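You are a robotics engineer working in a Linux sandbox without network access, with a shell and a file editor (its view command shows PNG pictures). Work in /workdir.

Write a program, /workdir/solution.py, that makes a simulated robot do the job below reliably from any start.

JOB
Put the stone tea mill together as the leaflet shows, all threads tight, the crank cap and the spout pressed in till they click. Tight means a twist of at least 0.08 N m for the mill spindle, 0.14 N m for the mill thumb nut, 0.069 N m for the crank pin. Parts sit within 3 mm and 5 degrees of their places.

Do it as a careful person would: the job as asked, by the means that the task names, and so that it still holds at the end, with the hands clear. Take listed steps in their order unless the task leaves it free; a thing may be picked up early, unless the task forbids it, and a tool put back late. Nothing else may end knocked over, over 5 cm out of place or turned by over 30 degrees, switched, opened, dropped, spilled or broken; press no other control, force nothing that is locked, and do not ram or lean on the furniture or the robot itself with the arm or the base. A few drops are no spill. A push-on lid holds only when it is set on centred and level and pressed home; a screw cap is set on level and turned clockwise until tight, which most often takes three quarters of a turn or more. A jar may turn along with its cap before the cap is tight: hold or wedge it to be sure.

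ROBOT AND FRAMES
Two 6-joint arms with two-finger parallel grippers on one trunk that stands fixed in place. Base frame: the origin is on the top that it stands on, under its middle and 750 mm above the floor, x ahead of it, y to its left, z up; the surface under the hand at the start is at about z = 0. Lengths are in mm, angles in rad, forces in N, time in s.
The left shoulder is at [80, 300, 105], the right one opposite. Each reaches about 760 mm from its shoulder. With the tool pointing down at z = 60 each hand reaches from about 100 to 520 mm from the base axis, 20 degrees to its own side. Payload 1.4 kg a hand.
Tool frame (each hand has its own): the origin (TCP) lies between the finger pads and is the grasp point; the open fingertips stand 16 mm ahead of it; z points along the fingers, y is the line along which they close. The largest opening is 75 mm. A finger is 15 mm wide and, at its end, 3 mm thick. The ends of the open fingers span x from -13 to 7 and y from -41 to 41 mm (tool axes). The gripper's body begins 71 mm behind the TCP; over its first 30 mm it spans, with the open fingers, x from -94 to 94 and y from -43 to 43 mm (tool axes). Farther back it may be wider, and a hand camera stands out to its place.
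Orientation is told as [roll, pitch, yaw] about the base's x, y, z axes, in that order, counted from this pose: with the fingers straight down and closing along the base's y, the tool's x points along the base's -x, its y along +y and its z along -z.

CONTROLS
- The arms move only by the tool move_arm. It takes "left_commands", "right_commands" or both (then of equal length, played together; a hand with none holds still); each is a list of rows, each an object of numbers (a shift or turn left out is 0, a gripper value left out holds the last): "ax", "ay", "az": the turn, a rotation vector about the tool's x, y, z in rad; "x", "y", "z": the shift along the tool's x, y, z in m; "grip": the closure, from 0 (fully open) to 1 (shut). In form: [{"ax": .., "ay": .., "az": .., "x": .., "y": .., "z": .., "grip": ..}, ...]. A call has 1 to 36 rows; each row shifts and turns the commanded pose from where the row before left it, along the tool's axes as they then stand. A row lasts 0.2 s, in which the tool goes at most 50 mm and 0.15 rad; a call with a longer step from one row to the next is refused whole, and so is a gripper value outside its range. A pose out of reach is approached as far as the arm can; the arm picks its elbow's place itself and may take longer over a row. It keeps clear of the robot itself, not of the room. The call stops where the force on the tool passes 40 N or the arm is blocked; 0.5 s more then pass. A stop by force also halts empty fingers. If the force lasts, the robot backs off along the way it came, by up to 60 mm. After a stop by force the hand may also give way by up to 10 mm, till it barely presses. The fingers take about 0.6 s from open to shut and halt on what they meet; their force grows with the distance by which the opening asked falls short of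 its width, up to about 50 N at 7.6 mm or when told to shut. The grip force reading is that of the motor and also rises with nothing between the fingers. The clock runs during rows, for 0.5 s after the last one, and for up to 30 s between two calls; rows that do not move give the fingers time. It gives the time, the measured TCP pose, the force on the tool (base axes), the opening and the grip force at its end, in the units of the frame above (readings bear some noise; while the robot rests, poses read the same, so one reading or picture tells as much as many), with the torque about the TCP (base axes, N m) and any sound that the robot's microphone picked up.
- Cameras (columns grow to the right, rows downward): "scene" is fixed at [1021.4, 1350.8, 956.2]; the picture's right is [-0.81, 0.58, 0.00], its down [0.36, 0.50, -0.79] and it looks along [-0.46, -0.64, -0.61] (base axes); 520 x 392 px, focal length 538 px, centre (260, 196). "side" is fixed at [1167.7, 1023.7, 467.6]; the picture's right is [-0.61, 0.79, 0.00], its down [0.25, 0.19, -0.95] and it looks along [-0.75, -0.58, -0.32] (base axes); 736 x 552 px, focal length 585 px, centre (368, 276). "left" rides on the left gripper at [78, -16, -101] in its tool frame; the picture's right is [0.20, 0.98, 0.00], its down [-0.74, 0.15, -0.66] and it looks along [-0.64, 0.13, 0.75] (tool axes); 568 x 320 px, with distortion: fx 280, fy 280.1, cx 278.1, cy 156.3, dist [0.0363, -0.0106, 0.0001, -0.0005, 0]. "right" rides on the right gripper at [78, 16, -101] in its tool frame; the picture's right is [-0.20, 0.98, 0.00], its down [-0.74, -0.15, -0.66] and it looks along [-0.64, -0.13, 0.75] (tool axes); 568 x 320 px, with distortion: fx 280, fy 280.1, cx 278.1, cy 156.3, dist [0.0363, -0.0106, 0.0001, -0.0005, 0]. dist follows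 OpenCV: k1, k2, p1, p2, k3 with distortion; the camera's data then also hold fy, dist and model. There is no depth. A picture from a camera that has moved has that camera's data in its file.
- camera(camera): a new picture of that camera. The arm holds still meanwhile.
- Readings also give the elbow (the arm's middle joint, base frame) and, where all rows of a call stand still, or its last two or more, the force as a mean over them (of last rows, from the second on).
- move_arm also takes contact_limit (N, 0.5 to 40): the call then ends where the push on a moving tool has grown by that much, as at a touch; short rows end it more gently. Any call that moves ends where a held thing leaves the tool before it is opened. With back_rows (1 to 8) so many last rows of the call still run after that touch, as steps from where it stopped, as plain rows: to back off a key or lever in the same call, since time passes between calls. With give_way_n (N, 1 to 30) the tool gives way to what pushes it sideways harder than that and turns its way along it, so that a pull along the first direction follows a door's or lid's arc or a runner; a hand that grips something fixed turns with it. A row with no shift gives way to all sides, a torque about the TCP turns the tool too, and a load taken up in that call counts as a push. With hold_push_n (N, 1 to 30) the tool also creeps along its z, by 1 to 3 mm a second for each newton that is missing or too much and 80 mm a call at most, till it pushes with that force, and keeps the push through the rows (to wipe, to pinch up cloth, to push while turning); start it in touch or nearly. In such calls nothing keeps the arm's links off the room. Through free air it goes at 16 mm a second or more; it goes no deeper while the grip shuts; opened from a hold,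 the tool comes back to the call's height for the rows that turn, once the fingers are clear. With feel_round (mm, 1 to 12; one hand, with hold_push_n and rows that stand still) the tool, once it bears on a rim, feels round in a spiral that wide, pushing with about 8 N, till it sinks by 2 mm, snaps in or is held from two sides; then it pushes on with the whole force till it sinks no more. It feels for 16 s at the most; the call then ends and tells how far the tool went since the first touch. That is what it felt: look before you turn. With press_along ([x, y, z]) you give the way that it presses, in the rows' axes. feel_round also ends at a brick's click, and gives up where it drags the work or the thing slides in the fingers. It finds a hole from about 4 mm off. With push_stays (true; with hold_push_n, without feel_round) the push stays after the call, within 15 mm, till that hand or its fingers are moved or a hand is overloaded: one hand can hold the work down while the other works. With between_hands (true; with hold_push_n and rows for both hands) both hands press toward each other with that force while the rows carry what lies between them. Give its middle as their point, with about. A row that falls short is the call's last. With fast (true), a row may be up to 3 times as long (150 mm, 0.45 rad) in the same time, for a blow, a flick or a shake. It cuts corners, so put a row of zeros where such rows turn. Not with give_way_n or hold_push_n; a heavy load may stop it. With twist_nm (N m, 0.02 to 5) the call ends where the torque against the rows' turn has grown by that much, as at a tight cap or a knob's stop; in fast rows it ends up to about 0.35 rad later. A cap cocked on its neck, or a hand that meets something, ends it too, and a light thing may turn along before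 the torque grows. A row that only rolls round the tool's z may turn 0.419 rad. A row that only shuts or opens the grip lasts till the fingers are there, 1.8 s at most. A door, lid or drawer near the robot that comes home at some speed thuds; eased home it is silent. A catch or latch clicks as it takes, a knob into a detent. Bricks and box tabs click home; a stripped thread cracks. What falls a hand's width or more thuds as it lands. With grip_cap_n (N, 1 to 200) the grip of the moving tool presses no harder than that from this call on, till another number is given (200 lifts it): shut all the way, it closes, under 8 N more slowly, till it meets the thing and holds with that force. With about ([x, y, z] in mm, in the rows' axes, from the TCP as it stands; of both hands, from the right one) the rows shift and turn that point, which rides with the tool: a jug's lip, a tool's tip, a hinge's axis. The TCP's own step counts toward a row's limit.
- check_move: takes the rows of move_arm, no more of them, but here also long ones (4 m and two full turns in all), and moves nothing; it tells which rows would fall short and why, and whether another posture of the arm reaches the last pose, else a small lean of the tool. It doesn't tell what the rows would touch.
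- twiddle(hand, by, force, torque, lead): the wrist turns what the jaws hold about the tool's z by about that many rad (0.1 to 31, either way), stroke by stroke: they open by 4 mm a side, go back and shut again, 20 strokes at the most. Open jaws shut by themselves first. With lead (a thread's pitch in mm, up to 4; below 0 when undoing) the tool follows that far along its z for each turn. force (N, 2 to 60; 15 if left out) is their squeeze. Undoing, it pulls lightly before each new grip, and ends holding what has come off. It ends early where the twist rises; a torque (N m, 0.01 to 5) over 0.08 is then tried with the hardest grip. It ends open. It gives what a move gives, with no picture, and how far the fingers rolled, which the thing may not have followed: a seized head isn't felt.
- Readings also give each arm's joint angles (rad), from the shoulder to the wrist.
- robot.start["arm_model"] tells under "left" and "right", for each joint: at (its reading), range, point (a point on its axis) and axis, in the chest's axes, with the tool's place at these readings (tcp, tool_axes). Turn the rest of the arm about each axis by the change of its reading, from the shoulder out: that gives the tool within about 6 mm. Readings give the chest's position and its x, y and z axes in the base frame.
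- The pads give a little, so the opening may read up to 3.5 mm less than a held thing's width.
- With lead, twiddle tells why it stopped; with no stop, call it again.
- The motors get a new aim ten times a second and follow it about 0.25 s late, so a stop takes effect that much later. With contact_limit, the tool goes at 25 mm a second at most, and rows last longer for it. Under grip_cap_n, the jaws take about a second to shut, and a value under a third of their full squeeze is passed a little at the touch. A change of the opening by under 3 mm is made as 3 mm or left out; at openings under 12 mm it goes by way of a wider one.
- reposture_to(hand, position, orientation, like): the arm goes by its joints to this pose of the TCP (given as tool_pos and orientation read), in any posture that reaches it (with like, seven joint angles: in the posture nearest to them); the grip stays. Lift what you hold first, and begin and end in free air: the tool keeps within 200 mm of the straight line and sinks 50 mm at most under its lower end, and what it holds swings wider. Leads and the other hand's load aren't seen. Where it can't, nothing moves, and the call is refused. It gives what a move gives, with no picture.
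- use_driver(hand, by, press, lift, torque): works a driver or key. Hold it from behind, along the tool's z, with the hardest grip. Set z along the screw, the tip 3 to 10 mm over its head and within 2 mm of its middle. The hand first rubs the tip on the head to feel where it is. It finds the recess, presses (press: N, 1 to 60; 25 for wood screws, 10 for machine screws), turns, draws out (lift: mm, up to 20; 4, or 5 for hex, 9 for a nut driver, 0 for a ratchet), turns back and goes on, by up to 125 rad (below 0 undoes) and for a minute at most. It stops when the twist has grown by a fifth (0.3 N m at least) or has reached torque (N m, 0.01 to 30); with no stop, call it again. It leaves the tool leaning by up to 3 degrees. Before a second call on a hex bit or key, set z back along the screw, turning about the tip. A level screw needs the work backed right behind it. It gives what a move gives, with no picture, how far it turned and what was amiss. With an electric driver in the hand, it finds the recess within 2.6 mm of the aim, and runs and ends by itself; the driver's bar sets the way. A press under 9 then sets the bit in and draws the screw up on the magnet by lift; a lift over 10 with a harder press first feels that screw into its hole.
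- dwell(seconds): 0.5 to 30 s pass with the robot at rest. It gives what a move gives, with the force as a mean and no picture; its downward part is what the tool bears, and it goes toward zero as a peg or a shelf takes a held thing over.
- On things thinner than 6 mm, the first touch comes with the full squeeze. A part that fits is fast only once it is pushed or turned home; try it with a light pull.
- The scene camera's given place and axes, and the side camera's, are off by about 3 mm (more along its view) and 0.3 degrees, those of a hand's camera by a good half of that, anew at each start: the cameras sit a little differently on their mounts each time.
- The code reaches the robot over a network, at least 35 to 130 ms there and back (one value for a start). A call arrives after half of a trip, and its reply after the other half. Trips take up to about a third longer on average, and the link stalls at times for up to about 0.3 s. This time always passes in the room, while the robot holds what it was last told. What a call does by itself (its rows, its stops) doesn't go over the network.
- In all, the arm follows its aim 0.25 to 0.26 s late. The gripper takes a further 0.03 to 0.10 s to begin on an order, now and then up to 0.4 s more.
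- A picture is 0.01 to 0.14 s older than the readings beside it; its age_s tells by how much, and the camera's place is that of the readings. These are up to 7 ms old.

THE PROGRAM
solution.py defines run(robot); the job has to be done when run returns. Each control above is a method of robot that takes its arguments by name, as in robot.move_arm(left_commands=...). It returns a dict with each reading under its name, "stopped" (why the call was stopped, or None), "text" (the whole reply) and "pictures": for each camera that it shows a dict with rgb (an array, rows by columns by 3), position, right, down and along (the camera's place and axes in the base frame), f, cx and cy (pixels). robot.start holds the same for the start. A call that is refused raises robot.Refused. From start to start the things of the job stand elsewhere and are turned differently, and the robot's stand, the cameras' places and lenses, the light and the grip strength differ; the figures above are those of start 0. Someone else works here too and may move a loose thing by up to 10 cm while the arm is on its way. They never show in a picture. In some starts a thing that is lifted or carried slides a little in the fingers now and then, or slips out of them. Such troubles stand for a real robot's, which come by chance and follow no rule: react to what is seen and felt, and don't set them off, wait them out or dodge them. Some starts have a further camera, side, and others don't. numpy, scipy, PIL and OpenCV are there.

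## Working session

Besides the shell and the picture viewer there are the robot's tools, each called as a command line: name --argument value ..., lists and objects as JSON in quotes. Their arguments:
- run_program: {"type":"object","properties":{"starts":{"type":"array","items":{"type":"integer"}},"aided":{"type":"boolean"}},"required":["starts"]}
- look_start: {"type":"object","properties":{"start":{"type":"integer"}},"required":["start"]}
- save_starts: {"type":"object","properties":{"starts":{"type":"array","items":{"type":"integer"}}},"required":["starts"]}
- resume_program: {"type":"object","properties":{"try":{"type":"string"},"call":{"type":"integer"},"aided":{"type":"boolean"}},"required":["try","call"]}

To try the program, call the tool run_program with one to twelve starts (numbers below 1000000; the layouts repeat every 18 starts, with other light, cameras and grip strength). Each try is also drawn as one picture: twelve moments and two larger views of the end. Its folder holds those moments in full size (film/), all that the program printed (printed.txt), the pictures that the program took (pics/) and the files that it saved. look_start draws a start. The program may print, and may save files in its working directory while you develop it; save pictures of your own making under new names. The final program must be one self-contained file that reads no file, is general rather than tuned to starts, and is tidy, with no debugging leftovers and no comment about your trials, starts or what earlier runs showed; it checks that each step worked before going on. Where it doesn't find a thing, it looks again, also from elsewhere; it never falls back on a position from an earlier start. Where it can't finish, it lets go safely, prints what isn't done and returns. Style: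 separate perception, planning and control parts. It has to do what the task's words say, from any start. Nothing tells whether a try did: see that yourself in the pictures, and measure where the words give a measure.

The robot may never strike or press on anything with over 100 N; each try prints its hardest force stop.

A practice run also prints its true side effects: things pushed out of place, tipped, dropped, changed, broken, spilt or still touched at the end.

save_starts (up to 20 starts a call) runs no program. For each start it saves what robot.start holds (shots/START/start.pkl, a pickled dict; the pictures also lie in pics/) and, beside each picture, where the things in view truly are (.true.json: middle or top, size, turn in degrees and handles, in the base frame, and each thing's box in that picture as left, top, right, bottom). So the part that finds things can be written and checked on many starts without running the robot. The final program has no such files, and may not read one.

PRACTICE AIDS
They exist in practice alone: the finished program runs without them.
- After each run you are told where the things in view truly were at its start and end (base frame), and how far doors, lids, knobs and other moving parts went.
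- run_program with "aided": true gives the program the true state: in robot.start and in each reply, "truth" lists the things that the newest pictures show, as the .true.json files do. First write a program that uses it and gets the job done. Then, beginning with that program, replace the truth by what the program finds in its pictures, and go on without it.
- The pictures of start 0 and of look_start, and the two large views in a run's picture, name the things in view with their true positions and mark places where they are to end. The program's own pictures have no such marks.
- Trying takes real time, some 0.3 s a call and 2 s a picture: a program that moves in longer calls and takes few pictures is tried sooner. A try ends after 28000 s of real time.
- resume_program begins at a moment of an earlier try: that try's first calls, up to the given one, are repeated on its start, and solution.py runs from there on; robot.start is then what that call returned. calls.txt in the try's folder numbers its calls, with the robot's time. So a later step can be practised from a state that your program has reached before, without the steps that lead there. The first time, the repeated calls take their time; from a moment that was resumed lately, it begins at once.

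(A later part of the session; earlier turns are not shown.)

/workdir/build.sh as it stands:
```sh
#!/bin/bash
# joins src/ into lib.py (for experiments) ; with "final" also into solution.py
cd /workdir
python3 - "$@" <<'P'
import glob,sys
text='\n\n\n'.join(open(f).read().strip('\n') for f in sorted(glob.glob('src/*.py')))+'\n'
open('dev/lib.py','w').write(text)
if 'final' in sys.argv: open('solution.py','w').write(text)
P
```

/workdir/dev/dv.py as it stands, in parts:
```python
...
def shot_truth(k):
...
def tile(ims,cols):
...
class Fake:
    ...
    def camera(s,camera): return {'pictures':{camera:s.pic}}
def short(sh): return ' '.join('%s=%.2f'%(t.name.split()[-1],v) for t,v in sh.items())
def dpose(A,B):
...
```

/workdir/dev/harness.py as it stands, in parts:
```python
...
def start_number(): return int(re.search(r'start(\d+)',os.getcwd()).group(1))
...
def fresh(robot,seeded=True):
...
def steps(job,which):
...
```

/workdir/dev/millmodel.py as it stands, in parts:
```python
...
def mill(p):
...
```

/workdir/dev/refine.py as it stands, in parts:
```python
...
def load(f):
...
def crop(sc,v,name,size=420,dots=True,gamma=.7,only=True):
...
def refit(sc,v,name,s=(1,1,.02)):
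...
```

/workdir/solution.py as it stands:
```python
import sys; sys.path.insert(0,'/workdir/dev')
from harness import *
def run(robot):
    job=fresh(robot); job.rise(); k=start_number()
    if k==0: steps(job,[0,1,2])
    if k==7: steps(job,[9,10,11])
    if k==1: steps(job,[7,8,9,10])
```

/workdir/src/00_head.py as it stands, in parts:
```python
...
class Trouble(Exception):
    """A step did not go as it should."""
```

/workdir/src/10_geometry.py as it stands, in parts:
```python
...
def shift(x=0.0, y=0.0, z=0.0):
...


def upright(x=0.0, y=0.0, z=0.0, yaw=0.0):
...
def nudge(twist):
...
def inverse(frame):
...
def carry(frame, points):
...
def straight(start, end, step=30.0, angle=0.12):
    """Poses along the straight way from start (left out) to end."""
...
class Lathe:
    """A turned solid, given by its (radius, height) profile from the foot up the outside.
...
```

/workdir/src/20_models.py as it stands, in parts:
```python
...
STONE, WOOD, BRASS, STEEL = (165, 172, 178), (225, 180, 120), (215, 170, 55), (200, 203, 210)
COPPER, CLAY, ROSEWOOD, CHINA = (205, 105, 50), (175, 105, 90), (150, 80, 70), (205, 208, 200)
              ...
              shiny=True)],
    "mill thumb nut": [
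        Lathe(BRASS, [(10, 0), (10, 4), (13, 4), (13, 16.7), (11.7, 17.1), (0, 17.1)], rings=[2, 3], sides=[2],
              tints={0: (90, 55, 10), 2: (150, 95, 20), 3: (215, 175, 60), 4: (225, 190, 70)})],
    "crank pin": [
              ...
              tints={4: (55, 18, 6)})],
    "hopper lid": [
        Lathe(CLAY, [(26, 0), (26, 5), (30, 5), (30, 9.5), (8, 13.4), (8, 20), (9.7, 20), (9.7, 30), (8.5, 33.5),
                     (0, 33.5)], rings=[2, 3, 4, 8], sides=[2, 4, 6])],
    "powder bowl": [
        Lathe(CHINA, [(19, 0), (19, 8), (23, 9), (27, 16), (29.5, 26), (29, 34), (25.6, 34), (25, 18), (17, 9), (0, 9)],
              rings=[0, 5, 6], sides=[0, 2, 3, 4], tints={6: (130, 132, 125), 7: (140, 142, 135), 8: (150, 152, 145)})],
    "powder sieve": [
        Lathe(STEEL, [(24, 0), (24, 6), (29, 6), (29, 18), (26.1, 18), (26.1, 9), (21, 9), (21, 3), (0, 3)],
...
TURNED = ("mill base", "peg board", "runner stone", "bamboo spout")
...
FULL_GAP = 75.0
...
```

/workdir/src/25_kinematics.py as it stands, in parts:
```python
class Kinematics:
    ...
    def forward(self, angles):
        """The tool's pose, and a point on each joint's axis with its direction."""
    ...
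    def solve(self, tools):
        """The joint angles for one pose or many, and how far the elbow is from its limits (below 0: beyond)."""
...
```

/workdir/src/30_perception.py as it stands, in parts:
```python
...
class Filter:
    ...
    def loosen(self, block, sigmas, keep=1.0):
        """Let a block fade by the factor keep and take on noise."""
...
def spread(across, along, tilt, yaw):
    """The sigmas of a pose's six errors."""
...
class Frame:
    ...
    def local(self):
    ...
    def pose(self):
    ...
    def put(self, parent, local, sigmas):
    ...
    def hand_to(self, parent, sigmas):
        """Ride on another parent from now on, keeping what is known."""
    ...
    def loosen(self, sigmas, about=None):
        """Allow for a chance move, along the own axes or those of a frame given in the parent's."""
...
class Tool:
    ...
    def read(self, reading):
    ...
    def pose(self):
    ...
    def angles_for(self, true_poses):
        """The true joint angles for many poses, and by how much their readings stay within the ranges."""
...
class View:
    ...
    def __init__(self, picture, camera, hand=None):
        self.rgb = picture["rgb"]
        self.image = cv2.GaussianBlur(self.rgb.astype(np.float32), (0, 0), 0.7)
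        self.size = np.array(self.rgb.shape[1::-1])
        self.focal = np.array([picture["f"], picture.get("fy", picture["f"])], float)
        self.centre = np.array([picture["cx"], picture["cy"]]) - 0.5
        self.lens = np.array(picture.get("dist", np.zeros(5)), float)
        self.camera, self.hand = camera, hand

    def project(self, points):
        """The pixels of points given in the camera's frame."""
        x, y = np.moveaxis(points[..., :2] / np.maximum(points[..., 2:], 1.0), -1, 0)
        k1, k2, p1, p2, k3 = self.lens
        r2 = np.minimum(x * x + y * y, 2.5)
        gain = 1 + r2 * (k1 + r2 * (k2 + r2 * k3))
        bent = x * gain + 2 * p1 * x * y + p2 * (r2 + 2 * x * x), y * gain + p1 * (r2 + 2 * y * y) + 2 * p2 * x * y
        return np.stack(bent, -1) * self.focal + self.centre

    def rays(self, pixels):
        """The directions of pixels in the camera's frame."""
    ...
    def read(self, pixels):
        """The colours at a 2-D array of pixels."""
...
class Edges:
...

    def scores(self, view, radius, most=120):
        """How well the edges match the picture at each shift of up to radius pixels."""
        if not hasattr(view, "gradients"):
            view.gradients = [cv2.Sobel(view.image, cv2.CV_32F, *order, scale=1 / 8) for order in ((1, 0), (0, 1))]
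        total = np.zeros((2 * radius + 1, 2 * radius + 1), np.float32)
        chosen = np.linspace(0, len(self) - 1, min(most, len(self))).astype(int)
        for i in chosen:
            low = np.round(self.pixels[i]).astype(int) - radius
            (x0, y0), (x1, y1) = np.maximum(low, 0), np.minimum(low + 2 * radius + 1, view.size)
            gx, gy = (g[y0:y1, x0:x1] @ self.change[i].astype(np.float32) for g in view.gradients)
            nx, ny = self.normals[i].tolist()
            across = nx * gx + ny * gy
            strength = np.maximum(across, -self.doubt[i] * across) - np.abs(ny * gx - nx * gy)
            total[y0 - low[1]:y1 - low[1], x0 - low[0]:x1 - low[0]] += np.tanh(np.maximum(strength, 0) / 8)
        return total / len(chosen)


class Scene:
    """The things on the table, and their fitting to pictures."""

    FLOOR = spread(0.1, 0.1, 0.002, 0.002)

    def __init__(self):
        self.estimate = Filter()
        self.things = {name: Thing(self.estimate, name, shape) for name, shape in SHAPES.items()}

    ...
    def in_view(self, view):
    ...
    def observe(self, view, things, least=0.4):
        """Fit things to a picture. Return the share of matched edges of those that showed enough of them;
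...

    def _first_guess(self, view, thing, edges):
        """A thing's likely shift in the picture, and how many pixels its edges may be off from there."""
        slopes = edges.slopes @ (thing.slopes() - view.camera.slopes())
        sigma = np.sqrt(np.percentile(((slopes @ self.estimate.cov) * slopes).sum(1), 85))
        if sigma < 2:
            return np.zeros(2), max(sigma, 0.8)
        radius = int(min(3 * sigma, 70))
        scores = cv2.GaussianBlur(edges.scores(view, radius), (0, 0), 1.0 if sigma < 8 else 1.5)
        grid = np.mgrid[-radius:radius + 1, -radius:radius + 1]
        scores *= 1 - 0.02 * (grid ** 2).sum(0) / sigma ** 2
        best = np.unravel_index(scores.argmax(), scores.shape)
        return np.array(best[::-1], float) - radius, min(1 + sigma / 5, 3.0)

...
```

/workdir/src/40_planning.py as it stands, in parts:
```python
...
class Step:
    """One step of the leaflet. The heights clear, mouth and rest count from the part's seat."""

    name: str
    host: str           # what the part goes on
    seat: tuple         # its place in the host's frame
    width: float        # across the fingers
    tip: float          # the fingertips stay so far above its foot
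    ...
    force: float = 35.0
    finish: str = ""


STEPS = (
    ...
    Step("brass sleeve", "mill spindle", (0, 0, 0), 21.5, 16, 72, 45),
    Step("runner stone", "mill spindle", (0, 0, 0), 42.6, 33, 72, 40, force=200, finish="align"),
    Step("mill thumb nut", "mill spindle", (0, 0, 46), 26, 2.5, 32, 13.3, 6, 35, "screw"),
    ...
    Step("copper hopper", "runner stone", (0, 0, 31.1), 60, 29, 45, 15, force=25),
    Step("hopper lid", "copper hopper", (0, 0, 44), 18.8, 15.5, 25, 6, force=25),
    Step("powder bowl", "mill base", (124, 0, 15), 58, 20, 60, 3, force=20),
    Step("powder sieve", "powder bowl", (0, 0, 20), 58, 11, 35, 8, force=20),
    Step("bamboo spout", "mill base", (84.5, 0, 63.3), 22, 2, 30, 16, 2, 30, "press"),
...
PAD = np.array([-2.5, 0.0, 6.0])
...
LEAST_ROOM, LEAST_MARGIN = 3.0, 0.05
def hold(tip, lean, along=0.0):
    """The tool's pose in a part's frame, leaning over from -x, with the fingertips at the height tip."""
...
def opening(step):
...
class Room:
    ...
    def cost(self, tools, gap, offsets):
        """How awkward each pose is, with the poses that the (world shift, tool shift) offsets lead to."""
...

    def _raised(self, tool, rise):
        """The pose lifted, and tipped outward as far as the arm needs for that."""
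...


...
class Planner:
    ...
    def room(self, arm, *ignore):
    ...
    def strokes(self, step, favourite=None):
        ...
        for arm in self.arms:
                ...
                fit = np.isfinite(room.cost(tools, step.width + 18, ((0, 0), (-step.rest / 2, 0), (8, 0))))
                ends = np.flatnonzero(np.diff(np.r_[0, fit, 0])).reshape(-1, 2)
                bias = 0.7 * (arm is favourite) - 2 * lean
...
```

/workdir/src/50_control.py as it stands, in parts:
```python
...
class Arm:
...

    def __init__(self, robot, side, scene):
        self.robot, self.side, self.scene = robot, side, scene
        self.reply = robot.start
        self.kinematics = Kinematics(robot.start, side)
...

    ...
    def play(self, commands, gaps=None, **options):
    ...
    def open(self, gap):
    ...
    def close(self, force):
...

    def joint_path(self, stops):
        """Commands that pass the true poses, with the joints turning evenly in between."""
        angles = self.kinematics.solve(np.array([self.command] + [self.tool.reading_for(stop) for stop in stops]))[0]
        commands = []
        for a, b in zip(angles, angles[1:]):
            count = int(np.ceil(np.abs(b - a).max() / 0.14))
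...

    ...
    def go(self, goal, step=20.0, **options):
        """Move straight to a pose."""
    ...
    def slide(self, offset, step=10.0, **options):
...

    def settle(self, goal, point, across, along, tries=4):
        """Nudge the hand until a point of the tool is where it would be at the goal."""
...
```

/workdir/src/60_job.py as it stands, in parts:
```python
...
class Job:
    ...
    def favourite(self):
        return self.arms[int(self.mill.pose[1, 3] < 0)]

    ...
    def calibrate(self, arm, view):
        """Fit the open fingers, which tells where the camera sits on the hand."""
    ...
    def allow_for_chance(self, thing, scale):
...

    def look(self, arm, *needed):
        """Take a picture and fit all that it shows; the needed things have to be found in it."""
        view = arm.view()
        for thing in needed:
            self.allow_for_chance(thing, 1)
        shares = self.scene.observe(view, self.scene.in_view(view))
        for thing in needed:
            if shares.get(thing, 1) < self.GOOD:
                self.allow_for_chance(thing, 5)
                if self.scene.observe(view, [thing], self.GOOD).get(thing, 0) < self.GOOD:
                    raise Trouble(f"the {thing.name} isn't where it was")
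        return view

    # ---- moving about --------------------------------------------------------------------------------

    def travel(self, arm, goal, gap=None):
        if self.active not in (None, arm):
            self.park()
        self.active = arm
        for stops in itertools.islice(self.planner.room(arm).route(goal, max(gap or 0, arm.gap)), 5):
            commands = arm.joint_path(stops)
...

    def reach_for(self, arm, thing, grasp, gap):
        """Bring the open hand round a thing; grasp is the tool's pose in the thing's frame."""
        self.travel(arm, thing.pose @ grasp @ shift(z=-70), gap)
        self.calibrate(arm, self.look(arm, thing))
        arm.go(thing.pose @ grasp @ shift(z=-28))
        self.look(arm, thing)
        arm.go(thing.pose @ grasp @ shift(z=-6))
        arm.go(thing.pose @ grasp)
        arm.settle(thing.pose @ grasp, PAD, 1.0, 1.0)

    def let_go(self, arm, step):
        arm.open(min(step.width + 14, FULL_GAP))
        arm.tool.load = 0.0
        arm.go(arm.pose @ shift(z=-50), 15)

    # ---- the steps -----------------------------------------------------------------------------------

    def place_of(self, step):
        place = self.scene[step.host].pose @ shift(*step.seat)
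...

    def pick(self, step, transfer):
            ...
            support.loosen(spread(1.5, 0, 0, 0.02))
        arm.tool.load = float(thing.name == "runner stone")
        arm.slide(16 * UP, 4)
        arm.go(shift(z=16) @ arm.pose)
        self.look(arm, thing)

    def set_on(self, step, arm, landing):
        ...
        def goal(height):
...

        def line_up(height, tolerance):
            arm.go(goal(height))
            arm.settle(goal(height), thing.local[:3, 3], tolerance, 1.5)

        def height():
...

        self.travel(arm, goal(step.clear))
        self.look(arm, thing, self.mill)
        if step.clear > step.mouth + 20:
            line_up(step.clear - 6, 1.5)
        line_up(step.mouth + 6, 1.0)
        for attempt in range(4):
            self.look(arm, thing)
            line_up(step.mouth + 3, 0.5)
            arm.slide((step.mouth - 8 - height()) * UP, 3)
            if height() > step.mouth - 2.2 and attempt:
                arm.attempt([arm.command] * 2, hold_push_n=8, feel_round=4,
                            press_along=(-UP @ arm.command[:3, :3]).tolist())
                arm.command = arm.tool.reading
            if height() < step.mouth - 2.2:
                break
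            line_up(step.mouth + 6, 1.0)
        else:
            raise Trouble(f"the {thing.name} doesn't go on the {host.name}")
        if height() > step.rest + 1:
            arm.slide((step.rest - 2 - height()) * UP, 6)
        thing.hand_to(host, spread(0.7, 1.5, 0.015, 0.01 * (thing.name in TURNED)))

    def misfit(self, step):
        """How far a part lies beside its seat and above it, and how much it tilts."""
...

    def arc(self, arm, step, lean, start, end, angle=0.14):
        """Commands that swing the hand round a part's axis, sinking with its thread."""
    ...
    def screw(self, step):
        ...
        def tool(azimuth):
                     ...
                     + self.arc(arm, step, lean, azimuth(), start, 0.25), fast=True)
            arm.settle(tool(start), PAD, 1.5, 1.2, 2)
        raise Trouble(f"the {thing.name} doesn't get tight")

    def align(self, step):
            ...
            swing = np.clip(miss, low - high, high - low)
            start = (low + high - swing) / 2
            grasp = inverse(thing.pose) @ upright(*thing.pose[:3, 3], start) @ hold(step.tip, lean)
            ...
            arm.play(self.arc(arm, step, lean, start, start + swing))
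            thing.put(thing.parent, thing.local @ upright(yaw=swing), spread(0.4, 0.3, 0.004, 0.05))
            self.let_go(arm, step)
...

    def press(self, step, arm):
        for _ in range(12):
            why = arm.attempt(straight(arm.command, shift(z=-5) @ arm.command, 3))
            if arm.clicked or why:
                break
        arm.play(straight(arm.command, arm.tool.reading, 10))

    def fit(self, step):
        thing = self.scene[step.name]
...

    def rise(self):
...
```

View /workdir/tmp/a.png

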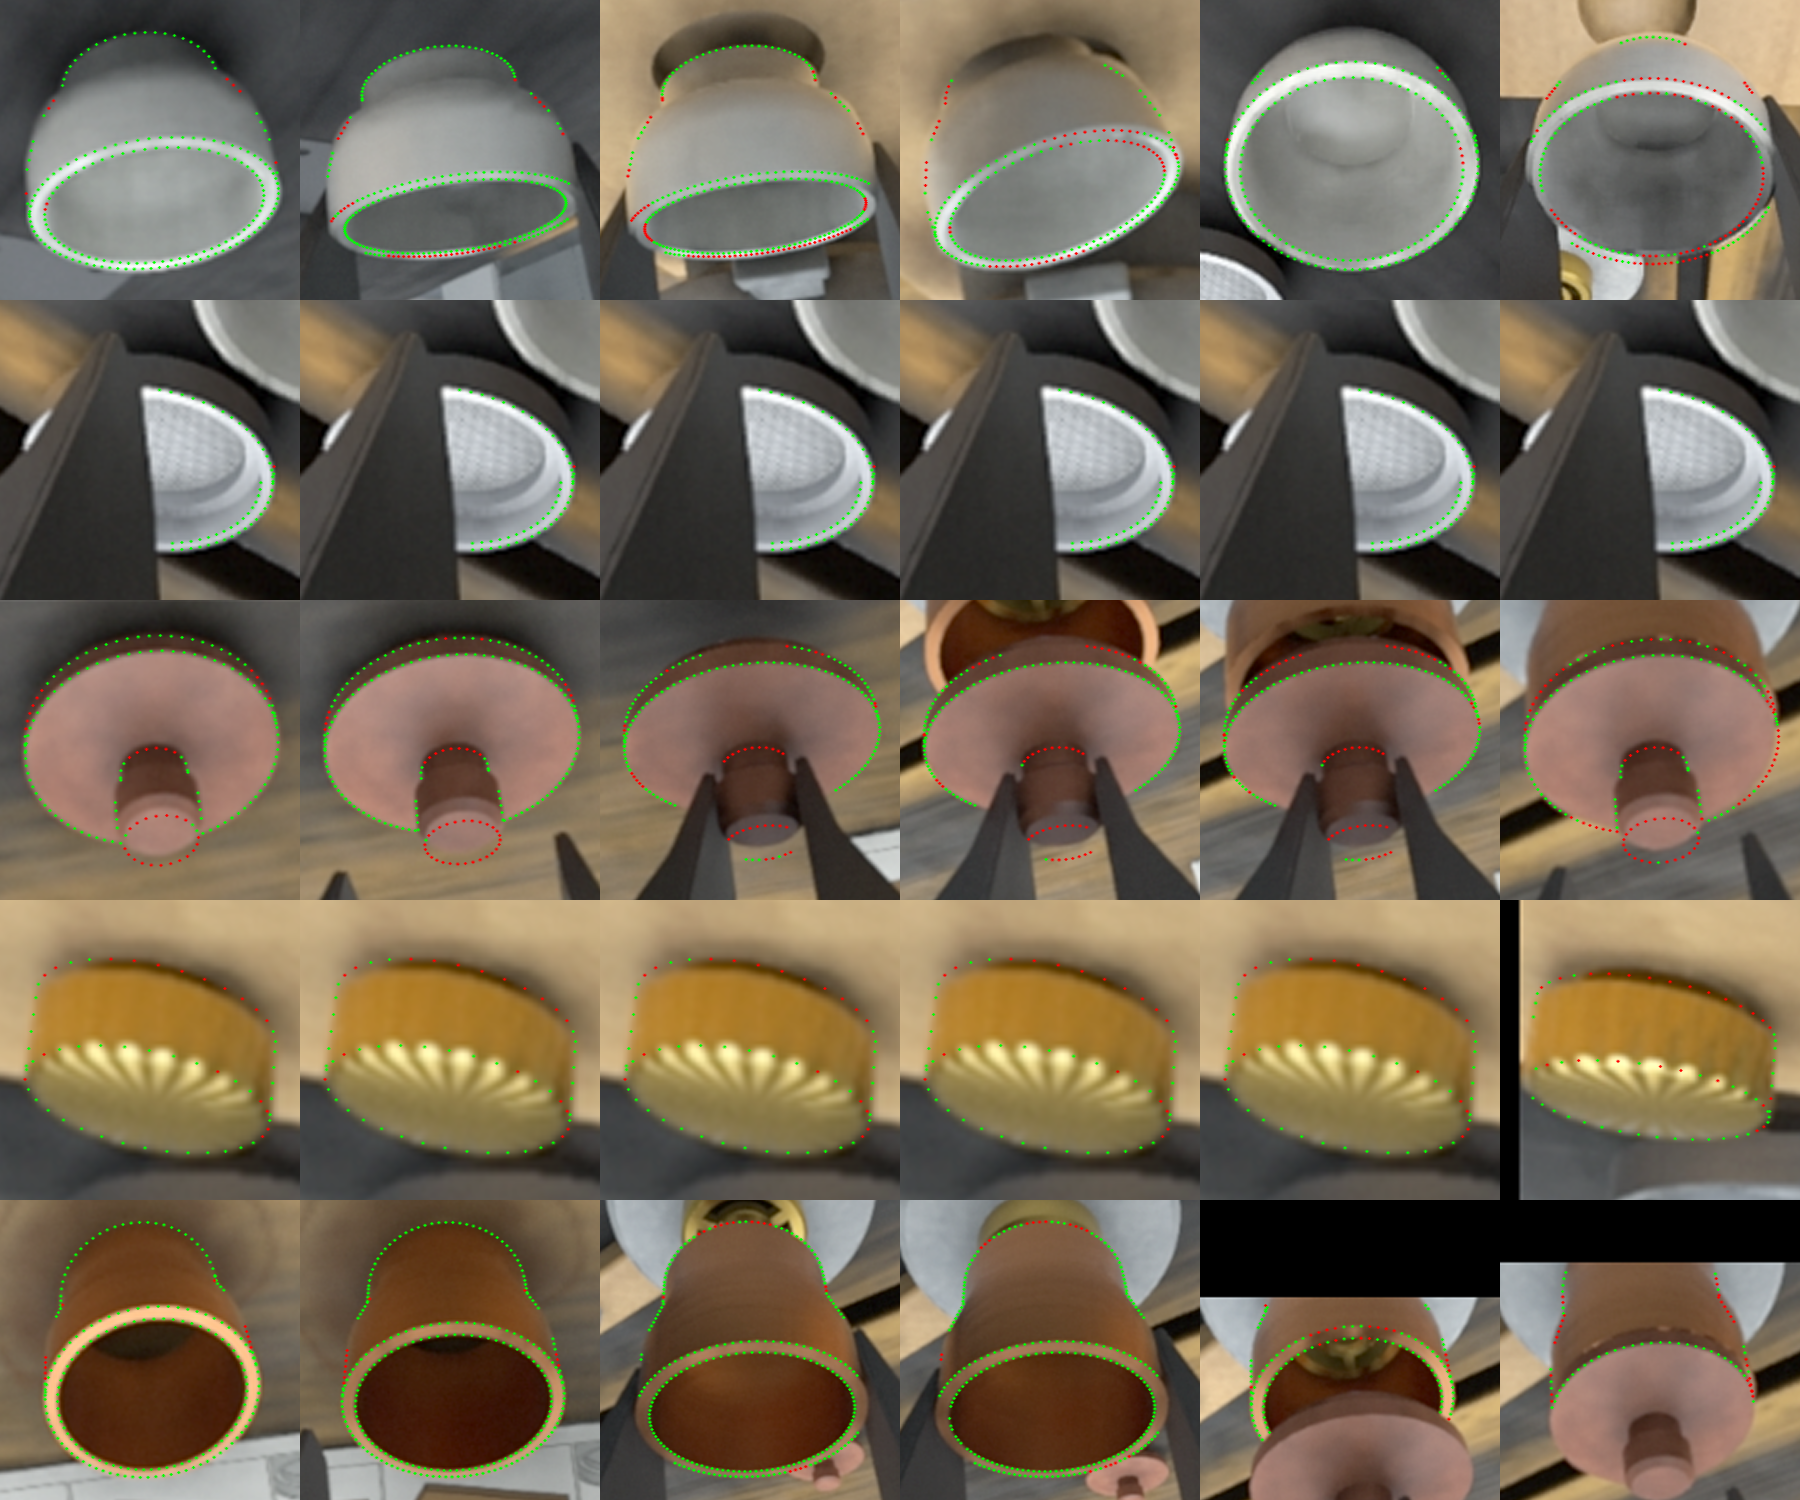

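```bash
cd /workdir && python3 - <<'P'
import sys; sys.path.insert(0,'dev')
from dv import *
for n,t in shot_truth(1).items(): print(n,t['size'],t['foot_top_z'],end='; ')
p='/workdir/src/20_models.py'; s=open(p).read()
def rep(name,new):
    global s
    i=s.index('    "%s": ['%name); j=s.index('\n    "',i+5)
    s=s[:i]+new+s[j:]
rep('powder bowl','''    "powder bowl": [
        Lathe(CHINA, [(19.3, 0), (19.3, 8), (23.5, 9), (27.5, 16), (29.4, 24), (29, 34), (25.6, 34), (25, 18), (17, 9),
                      (0, 9)], rings=[0, 2, 3, 4, 5, 6], sides=[0, 2, 3, 4],
              tints={6: (130, 132, 125), 7: (140, 142, 135), 8: (150, 152, 145)})],''')
rep('hopper lid','''    "hopper lid": [
        Lathe(CLAY, [(26, 0), (26, 7), (30, 7), (30, 12.5), (8, 14.4), (8, 21), (9.8, 21), (9.8, 31), (8.3, 33.5),
                     (0, 33.5)], rings=[2, 3, 4, 7, 8], sides=[2, 4, 6])],''')
rep('mill thumb nut','''    "mill thumb nut": [
        Lathe(BRASS, [(11, 0), (11, 5), (13, 5), (13, 16.6), (11.7, 17), (0, 17)], rings=[0, 2, 3], sides=[2],
              tints={0: (90, 55, 10), 2: (160, 100, 20), 3: (215, 175, 60), 4: (225, 190, 70)})],''')
open(p,'w').write(s)
P
./build.sh; cat > tmp/r3.py <<'P'
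import sys; sys.path.insert(0,'dev')
from refine import *
ims=[]
for f in ('1/d/0075','1/d/0078','1/d/0085','1/d/0093','7/d/0013','7/d/0016'):
    sc,v=load(f'runs/011_start{f}.pkl'); th=sc['powder bowl']; L0=th.local
    for it in range(3):
        th.loosen(np.array([3,.2,3,.004,.08,.004]),shift(*PAD)); sh=sc.observe(v,[th],0)
        print(f,short(sh),(inverse(shift(*PAD))@th.local@shift(z=31))[:3,3],'axis',th.local[:3,2], 'ang %.1f'%np.degrees(np.arctan2(-th.local[0,2],-th.local[2,2])))
    ims.append(crop(sc,v,th.name,300))
for f in ('1/d/0038','1/d/0040','1/d/0050','1/d/0053','1/d/0055','1/d/0062'):
    sc,v=load(f'runs/011_start{f}.pkl'); th=sc['hopper lid']; th.nominal=th.nominal@shift(z=-3); P0=th.pose
    print(refit(sc,v,th.name,(1,1,.02)),dpose(P0,th.pose),th.pose[:3,3]); ims.append(crop(sc,v,th.name,300))
cv2.imwrite('tmp/a.png',tile(ims,6))
P
python3 tmp/r3.py
```

```text
mill base [250.0, 164.0, 110.0] [0.0, 110.0]; brass sleeve [22.0, 22.0, 40.0] [10.0, 50.0]; runner stone [141.0, 96.0, 46.0] [0.0, 46.0]; crank grip [24.0, 24.0, 44.0] [10.0, 54.0]; copper hopper [60.0, 60.0, 50.0] [0.0, 50.0]; hopper lid [60.0, 60.0, 33.0] [0.0, 33.0]; powder bowl [58.0, 58.0, 34.0] [0.0, 34.0]; powder sieve [58.0, 57.0, 18.0] [0.0, 18.0]; mill spindle [14.0, 14.0, 59.0] [10.0, 69.0]; mill thumb nut [26.0, 26.0, 17.0] [10.0, 27.0]; crank pin [18.0, 17.0, 65.0] [10.0, 75.0]; crank cap [20.0, 20.0, 16.0] [10.0, 26.0]; bamboo spout [65.0, 22.0, 18.0] [0.0, 18.0]; peg board [125.0, 195.0, 20.0] [0.0, 20.0]; paper cup [89.0, 87.0, 146.0] [0.0, 146.0]; leaflet [420.0, 193.0, 265.0] [0.0, 265.0]; 1/d/0075 bowl=0.83 [ 1.67 -0.17  0.57] axis [-0.57  0.01 -0.82] ang 34.7
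1/d/0075 bowl=0.84 [ 1.63 -0.18  0.62] axis [-0.57  0.01 -0.82] ang 34.7
1/d/0075 bowl=0.85 [ 1.64 -0.18  0.6 ] axis [-0.57  0.01 -0.82] ang 34.7
1/d/0078 bowl=0.78 [ 2.1  -0.01  0.  ] axis [-0.57  0.01 -0.82] ang 34.7
1/d/0078 bowl=0.78 [2.1  0.01 0.  ] axis [-0.57  0.01 -0.82] ang 34.7
1/d/0078 bowl=0.77 [2.1  0.02 0.  ] axis [-0.57  0.01 -0.82] ang 34.7
1/d/0085 bowl=0.69 [ 1.33 -0.08  0.94] axis [-0.57  0.01 -0.82] ang 34.5
1/d/0085 bowl=0.69 [ 1.23 -0.1   1.09] axis [-0.57  0.01 -0.82] ang 34.4
1/d/0085 bowl=0.70 [ 1.24 -0.11  1.08] axis [-0.57  0.01 -0.82] ang 34.5
1/d/0093 bowl=0.75 [ 1.39 -0.06  0.83] axis [-0.57  0.01 -0.82] ang 34.5
1/d/0093 bowl=0.75 [ 1.31 -0.07  0.94] axis [-0.57  0.01 -0.82] ang 34.5
1/d/0093 bowl=0.73 [ 1.31 -0.08  0.93] axis [-0.57  0.01 -0.82] ang 34.5
7/d/0013 bowl=0.69 [ 0.5  -0.32 -2.69] axis [-0.08  0.   -1.  ] ang 4.3
7/d/0013 bowl=0.70 [ 0.49 -0.32 -2.66] axis [-0.08 -0.   -1.  ] ang 4.3
7/d/0013 bowl=0.71 [ 0.49 -0.32 -2.65] axis [-0.08 -0.   -1.  ] ang 4.3
7/d/0016 bowl=0.63 [ 0.86 -0.34 -4.25] axis [-0.07 -0.02 -1.  ] ang 3.8
7/d/0016 bowl=0.61 [ 0.9  -0.32 -4.36] axis [-0.06 -0.02 -1.  ] ang 3.7
7/d/0016 bowl=0.60 [ 0.91 -0.32 -4.37] axis [-0.07 -0.02 -1.  ] ang 3.7
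0.90625 [ 0.06 -0.5   0.43 -0.23 -0.14  0.  ] [ 440.4  -340.35   -2.49]
0.9067796610169492 [ 0.03 -0.22  0.18 -0.29 -0.1   0.  ] [ 440.13 -340.07   -2.68]
0.8865979381443299 [ 0.03  0.45 -0.26 -0.   -0.13 -0.  ] [ 440.1  -340.92   27.4 ]
0.9278350515463918 [-0.06  0.56 -0.39 -0.01 -0.03  0.  ] [ 225.7  -290.09   98.27]
0.9081632653061225 [-0.07  0.62 -0.44 -0.01  0.    0.  ] [ 226.88 -291.03   84.32]
0.7563025210084033 [ 0.02  0.03 -0.25 -0.55 -0.08 -0.  ] [ 226.51 -290.96   74.79]
```

View /workdir/tmp/a.png

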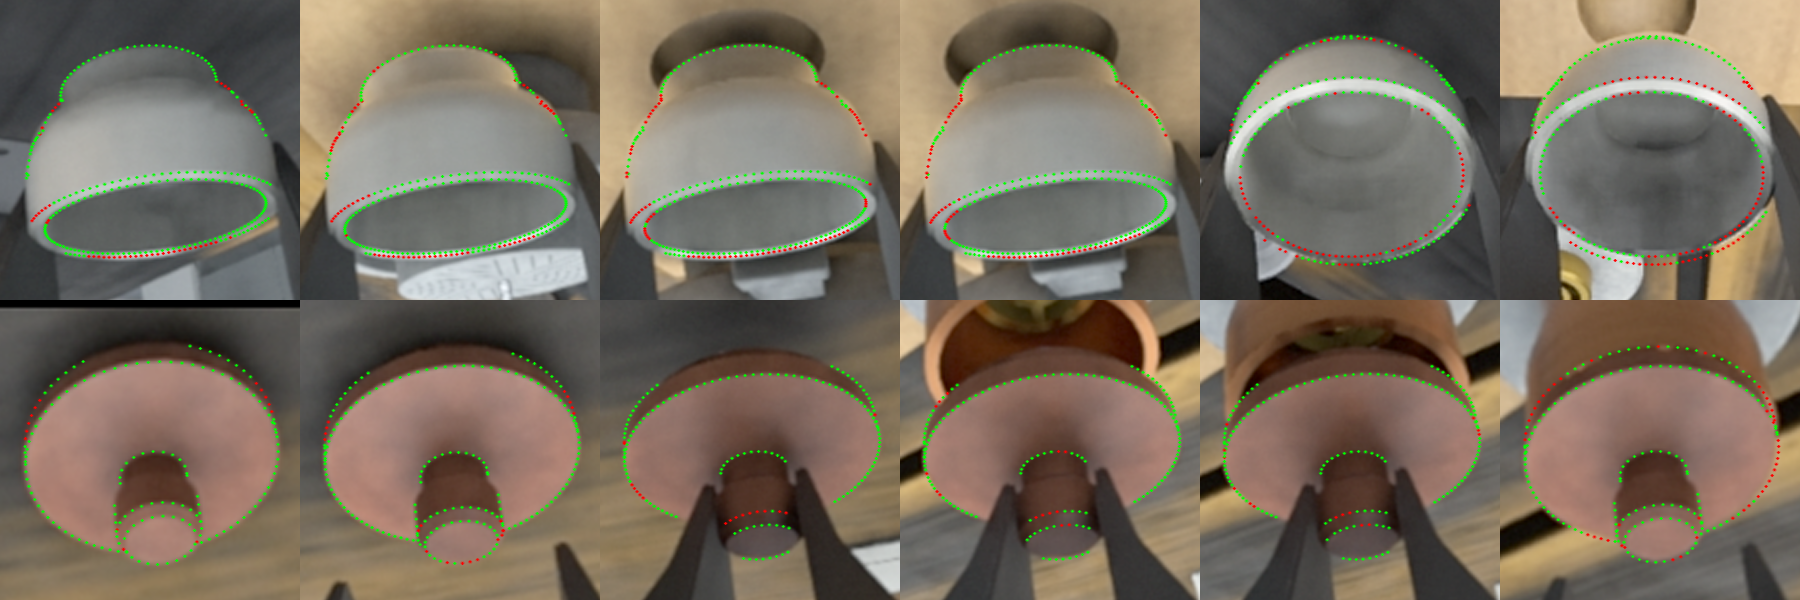

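```bash
cd /workdir && cat > tmp/k1.py <<'P'
import sys; sys.path.insert(0,'dev')
from refine import *
for f,lag in (('0144',(-11.5,-6.3,-19.5)),('0137',(-12,-12.5,-21)),('0140',(-10,-7,-18))):
    sc,v=load(f'runs/011_start0/d/{f}.pkl'); tool=v.camera.parent; K=tool.kinematics
    T,pts,ax=K.forward(tool.angles); com=carry(sc['runner stone'].pose,(-3,0,16))
    tau=(np.cross(com-pts,-UP)*ax).sum(1)/1000; J=np.cross(ax,T[:3,3]-pts).T
    A=np.c_[J[:,1:3]@tau[1:3],J[:,3]*tau[3]+J[:,4]*tau[4]]; c=np.linalg.lstsq(A,lag,rcond=None)[0]
    print(f,'tau',tau,'mg/k',c.round(3),A@c)
P
python3 tmp/k1.py
```

```text
0144 tau [0.   0.25 0.34 0.09 0.02 0.  ] mg/k [0.09 0.48] [-10.81  -7.41 -19.46]
0137 tau [ 0.    0.5   0.33  0.08 -0.03  0.  ] mg/k [0.05 0.69] [-10.52 -13.38 -21.18]
0140 tau [0.   0.24 0.32 0.08 0.02 0.  ] mg/k [0.1  0.55] [-10.17  -6.73 -18.01]
```

```bash
cd /workdir && cat > dev/ed.py <<'P'
"""tiny editing helpers"""
class File:
    def __init__(s,p): s.p='/workdir/'+p; s.t=open(s.p).read()
    def rep(s,a,b,n=1):
        assert s.t.count(a)>=1,('missing',a[:70]); assert n==0 or s.t.count(a)==n,('count',s.t.count(a),a[:70]); s.t=s.t.replace(a,b); return s
    def between(s,a,b,new):
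        i=s.t.index(a); j=s.t.index(b,i+len(a)) if b else len(s.t); s.t=s.t[:i]+new+s.t[j:]; return s
    def save(s): open(s.p,'w').write(s.t)
P
python3 - <<'P'
import sys; sys.path.insert(0,'/workdir/dev')
from ed import File
f=File('src/20_models.py')
f.rep("(27.5, 16), (29.4, 24), (29, 34)","(27.3, 15.5), (29, 23), (29, 34)").rep("(8.3, 33.5),\n                     (0, 33.5)]","(8.3, 33.2),\n                     (0, 33.2)]").save()

f=File('src/30_perception.py')
f.rep('''        self.camera, self.hand = camera, hand
''','''        self.camera, self.hand = camera, hand
        self._gradients = {}

    def gradients(self, level):
        """The colour gradients along x and y of the picture halved so many times."""
        if level not in self._gradients:
            image = self.image
            for _ in range(level):
                image = cv2.pyrDown(image)
            self._gradients[level] = [cv2.Sobel(image, cv2.CV_32F, *order, scale=1 / 8) for order in ((1, 0), (0, 1))]
        return self._gradients[level]
''')
f.between('    def scores(self','class Scene:','''    def scores(self, view, radius, most=120, level=0):
        """How well the edges match the (halved) picture at each shift of up to radius of its pixels."""
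        gradients = view.gradients(level)
        total = np.zeros((2 * radius + 1, 2 * radius + 1), np.float32)
        chosen = np.linspace(0, len(self) - 1, min(most, len(self))).astype(int)
        for i in chosen:
            low = np.round(self.pixels[i] / 2 ** level).astype(int) - radius
            (x0, y0), (x1, y1) = np.maximum(low, 0), np.minimum(low + 2 * radius + 1, gradients[0].shape[1::-1])
            gx, gy = (g[y0:y1, x0:x1] @ self.change[i].astype(np.float32) for g in gradients)
            nx, ny = self.normals[i].tolist()
            across = nx * gx + ny * gy
            strength = np.maximum(across, -self.doubt[i] * across) - np.abs(ny * gx - nx * gy)
            total[y0 - low[1]:y1 - low[1], x0 - low[0]:x1 - low[0]] += np.tanh(np.maximum(strength, 0) / 8)
        return total / len(chosen)


''')
f.rep('''    def _first_guess(self, view, thing, edges):''','''    def choose(self, view, thing, options, least):
        """Fit a thing from each of several poses in its parent's frame, and keep the best fit if its share
        is at least as asked. Return that share."""
        estimate = self.estimate
        before = best = thing.nominal, estimate.mean.copy(), estimate.cov
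        top = 0.0
        for local in options:
            thing.nominal, estimate.mean, estimate.cov = local, before[1].copy(), before[2]
            estimate.mean[thing.block] = 0
            share = self.observe(view, [thing], least).get(thing, 0)
            if share > max(top, least):
                best = thing.nominal, estimate.mean, estimate.cov
            top = max(top, share)
            if share > 0.85:
                break
        thing.nominal, estimate.mean, estimate.cov = best
        return top

    def _first_guess(self, view, thing, edges):''')
f.save()

f=File('src/50_control.py')
f.rep('''    def __init__(self, robot, side, scene):
        self.robot, self.side, self.scene = robot, side, scene
''','''    STIFFNESS = np.array([80, 80, 80, 10, 10, 10]) * 1000.0

    def __init__(self, robot, side, scene):
        self.robot, self.side = robot, side
        self.lift, self.lift_point = 0.0, PAD
''')
f.rep('''    def joint_path(self, stops):''','''    def _yield(self, angles, lift):
        """By how much the commands have to lead the joints for the hand to bear an upward force."""
        tool, points, axes = self.kinematics.forward(angles)
        return (np.cross(carry(tool, self.lift_point) - points, lift * UP) * axes).sum(1) / self.STIFFNESS

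    def bearing(self, lift, point=None):
        """Commands by which the hand, where it is, takes up a weight (below 0: presses down) at a tool point."""
        angles = self.kinematics.solve(self.command)[0] - self._yield(self.tool.angles, self.lift)
        self.lift, self.lift_point = lift, self.lift_point if point is None else point
        return straight(self.command, self.kinematics.forward(angles + self._yield(self.tool.angles, lift))[0], 8)

    def joint_path(self, stops):''')
f.rep('''        commands = []
        for a, b in zip(angles''','''        angles[1:] += [self._yield(row, self.lift) for row in angles[1:]]
        commands = []
        for a, b in zip(angles''')
f.between('    def settle(',None,'''    def settle(self, goal, point, across, along, tries=3):
        """Nudge the hand until a point of the tool is where it would be at the goal."""
        for _ in range(tries):
            miss = carry(goal, point) - carry(self.pose, point)
            if np.hypot(*miss[:2]) < across and abs(miss[2]) < along:
                break
            self.slide(miss * (1, 1, abs(miss[2]) > along))
''')
f.save()

f=File('src/40_planning.py')
f.rep('''    Step("hopper lid", "copper hopper", (0, 0, 44), 18.8, 15.5, 25, 6, force=25),
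    Step("powder bowl", "mill base", (124, 0, 15), 58, 20, 60, 3, force=20),
    Step("powder sieve", "powder bowl", (0, 0, 20), 58, 11, 35, 8, force=20),''','''    Step("hopper lid", "copper hopper", (0, 0, 43), 19.6, 18, 25, 7, force=25),
    Step("powder bowl", "mill base", (124, 0, 11), 58, 17, 64, 6.5, force=30),
    Step("powder sieve", "powder bowl", (0, 0, 28), 58, 7.5, 25, 6, force=25),''')
f.rep('''    finish: str = ""
''','''    finish: str = ""
    weight: float = 0.0
''')
f.rep('''force=200, finish="align")''','''force=200, finish="align", weight=5.9)''')
f.rep('''    def _raised(self''','''    def backed(self, tool, most):
        """The pose drawn back along the fingers, as far as the arm reaches."""
        options = np.array([tool @ shift(z=-back) for back in np.linspace(most, 10, 7)])
        return options[np.argmax(np.r_[self.arm.tool.angles_for(options[:-1])[1] > LEAST_MARGIN, True])]

    def _raised(self''')
f.rep('''                ends = np.flatnonzero''','''                fit &= np.isfinite(room.cost(tools[[len(tools) // 2]], step.width + 18, ((0, 35),)))
                ends = np.flatnonzero''')
f.save()

f=File('src/60_job.py')
f.between('    def look(self','    # ---- moving','''    def look(self, arm, *needed):
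        """Take a picture and fit all that it shows; the needed things have to be found in it."""
        view = arm.view()
        held = [thing for thing in needed if thing.parent is arm.tool]
        for thing in needed:
            self.allow_for_chance(thing, 1)
        for thing in held:
            swings = np.array([0, 1, -1, 2, -2, 3, -3]) * 0.1
            options = [shift(*PAD) @ nudge([0, 0, 0, 0, swing, 0]) @ shift(*-PAD) @ thing.local for swing in swings]
            if self.scene.choose(view, thing, options, self.GOOD) < self.GOOD:
                raise Trouble(f"the {thing.name} isn't in the fingers as it was")
        shares = self.scene.observe(view, [thing for thing in self.scene.in_view(view) if thing not in held])
        for thing in needed:
            if shares.get(thing, 1) < self.GOOD:
                self.allow_for_chance(thing, 5)
                if self.scene.observe(view, [thing], self.GOOD).get(thing, 0) < self.GOOD:
                    raise Trouble(f"the {thing.name} isn't where it was")
        return view

''')
f.between('    def reach_for(','    # ---- the steps','''    def reach_for(self, arm, thing, grasp, gap):
        """Bring the open hand round a thing; grasp is the tool's pose in the thing's frame."""
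        self.travel(arm, self.planner.room(arm).backed(thing.pose @ grasp, 70), gap)
        self.calibrate(arm, self.look(arm, thing))
        arm.go(thing.pose @ grasp @ shift(z=-26))
        self.look(arm, thing)
        arm.go(thing.pose @ grasp @ shift(z=-6))
        arm.go(thing.pose @ grasp)
        arm.settle(thing.pose @ grasp, PAD, 1.3, 1.3, 2)

    def let_go(self, arm, step):
        if arm.lift:
            arm.play(arm.bearing(0.0))
        arm.tool.load = 0.0
        arm.open(min(step.width + 14, FULL_GAP))
        arm.go(self.planner.room(arm).backed(arm.pose, 50), 15)

''')
f.rep('''        arm.tool.load = float(thing.name == "runner stone")
        arm.slide(16 * UP, 4)
        arm.go(shift(z=16) @ arm.pose)
''','''        arm.tool.load = step.weight / 6
        start, taut = arm.pose, arm.bearing(step.weight, carry(thing.local, (0, 0, thing.middle[2])))
        arm.play(taut + straight(taut[-1], shift(z=16) @ taut[-1], 4))
        arm.go(shift(z=30) @ start)
''')
f.between('        self.travel(arm, goal(step.clear))','    def misfit','''        self.travel(arm, goal(step.clear))
        self.look(arm, thing, self.mill)
        if step.clear > step.mouth + 20:
            line_up(step.clear - 4, 2.0)
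        for attempt in range(5):
            line_up(step.mouth + 6, 1.5)
            self.look(arm, thing)
            line_up(step.mouth + 3, 0.7)
            arm.slide((step.mouth - 7 - height()) * UP, 3)
            if height() > step.mouth - 2.2 and attempt:
                turns = np.linspace(0, 6 * np.pi, 25)
                arm.play([shift(turn * np.cos(turn) / 6, turn * np.sin(turn) / 6) @ arm.command for turn in turns]
                         + [arm.command])
            if height() < step.mouth - 2.2:
                break
        else:
            raise Trouble(f"the {thing.name} doesn't go on the {host.name}")
        if height() > step.rest + 1:
            arm.slide((step.rest - 2 - height()) * UP, 6)
        thing.hand_to(host, spread(0.7, 1.5, 0.015, 0.01 * (thing.name in TURNED)))

''')
f.rep("self.arms[int(self.mill.pose[1, 3] < 0)]","self.arms[int(self.mill.pose[1, 3] < 0)]")
f.rep("line_up(height, tolerance):\n            arm.go(goal(height))\n            arm.settle(goal(height), thing.local[:3, 3], tolerance, 1.5)","line_up(height, tolerance):\n            arm.go(goal(height))\n            arm.settle(goal(height), thing.local[:3, 3], tolerance, 2.5)")
f.rep("arm.settle(tool(start), PAD, 1.5, 1.2, 2)","arm.settle(tool(start), PAD, 2.2, 1.5, 1)")
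f.between("            start = (low + high - swing) / 2","            thing.put(","""            middle = (low + high) / 2
            start = np.clip(middle, low - min(swing, 0), high - max(swing, 0))
            grasp = inverse(thing.pose) @ upright(*thing.pose[:3, 3], middle) @ hold(step.tip, lean)
            self.reach_for(arm, thing, grasp, opening(step))
            arm.play([arm.command] + self.arc(arm, step, lean, middle, start))
            arm.close(25)
            arm.play(self.arc(arm, step, lean, start, start + swing))
            arm.open(opening(step))
            arm.play(self.arc(arm, step, lean, start + swing, middle) or [arm.command])
""")
f.between("    def press(self","    def fit(","""    def press(self, step, arm):
        point = carry(inverse(arm.pose), self.place_of(step)[:3, 3]) if step.name == "crank cap" else PAD
        for force in range(5, 36, 5):
            why = arm.attempt(arm.bearing(-force, point))
            if arm.clicked or why:
                break

""")
f.save()
P
./build.sh; cat > solution.py <<'P'
import sys; sys.path.insert(0,'/workdir/dev')
from harness import *
def run(robot):
    job=fresh(robot); job.rise(); k=start_number()
    if k in (0,12): steps(job,range(11))
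    if k==7: steps(job,[9,10,11])
    if k==13: steps(job,[11])
P
python3 tmp/p1.py 0 12 2>&1 | cut -c1-110
```

```text
== start 0
mill spindle     left cost 0.67 pick 25/  18 set 25/  -8 tilt 0 n=6  | turn left lean 10 span 180
brass sleeve     left cost 0.81 pick 25/  14 set 25/  -8 tilt 0 n=5
runner stone     left cost 1.02 pick 35/  24 set 35/ -25 tilt 0 n=4 yaw 105  | turn left lean 10 span 180
mill thumb nut   left cost 1.64 pick 25/  -5 set 25/  -8 tilt 0 n=4  | turn left lean 10 span 140
crank pin        left cost 0.70 pick 35/  -3 set 35/  -7 tilt 0 n=5  | turn left lean 10 span 130
crank grip       left cost 1.18 pick 45/  73 set 45/  -7 tilt 0 n=3
crank cap        left cost 1.58 pick 35/  -1 set 35/  -7 tilt 0 n=3
copper hopper    left cost 0.69 pick 25/  -4 set 25/   8 tilt 0 n=5
hopper lid       left cost 0.76 pick 35/  -1 set 35/  -8 tilt 0 n=4
powder bowl      left cost 1.09 pick 15/   0 set 15/  67 tilt 0 n=1
powder sieve     left cost 1.11 pick 15/   1 set 15/  67 tilt 0 n=3
bamboo spout     left cost 3.23 pick 10/  74 set 27/  21 tilt 25 n=4
cpu 2.818228693
== start 12
mill spindle    right cost 0.65 pick 25/   6 set 25/  -1 tilt 0 n=7  | turn right lean 10 span 180
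brass sleeve    right cost 0.77 pick 25/  -0 set 25/  -1 tilt 0 n=7
runner stone    right cost 0.88 pick 25/  33 set 25/ -17 tilt 0 n=4 yaw -45  | turn right lean 10 span 180
mill thumb nut  right cost 1.63 pick 25/   7 set 25/  -1 tilt 0 n=6  | turn right lean 10 span 140
crank pin       right cost 0.65 pick 25/  -2 set 25/  -4 tilt 0 n=9  | turn right lean 15 span 120
crank grip       left cost 0.77 pick 35/   4 set 35/  -3 tilt 0 n=7
crank cap        left cost 1.53 pick 35/  -0 set 35/  -3 tilt 0 n=5
copper hopper   right cost 0.67 pick 25/  -2 set 25/  -1 tilt 0 n=5
hopper lid      right cost 0.74 pick 35/   6 set 35/  -1 tilt 0 n=4
powder bowl     right cost 0.94 pick 35/   1 set 35/ -66 tilt 0 n=3
powder sieve    right cost 1.04 pick 25/   4 set 25/ -61 tilt 0 n=4
bamboo spout    NONE
cpu 4.015814283
```

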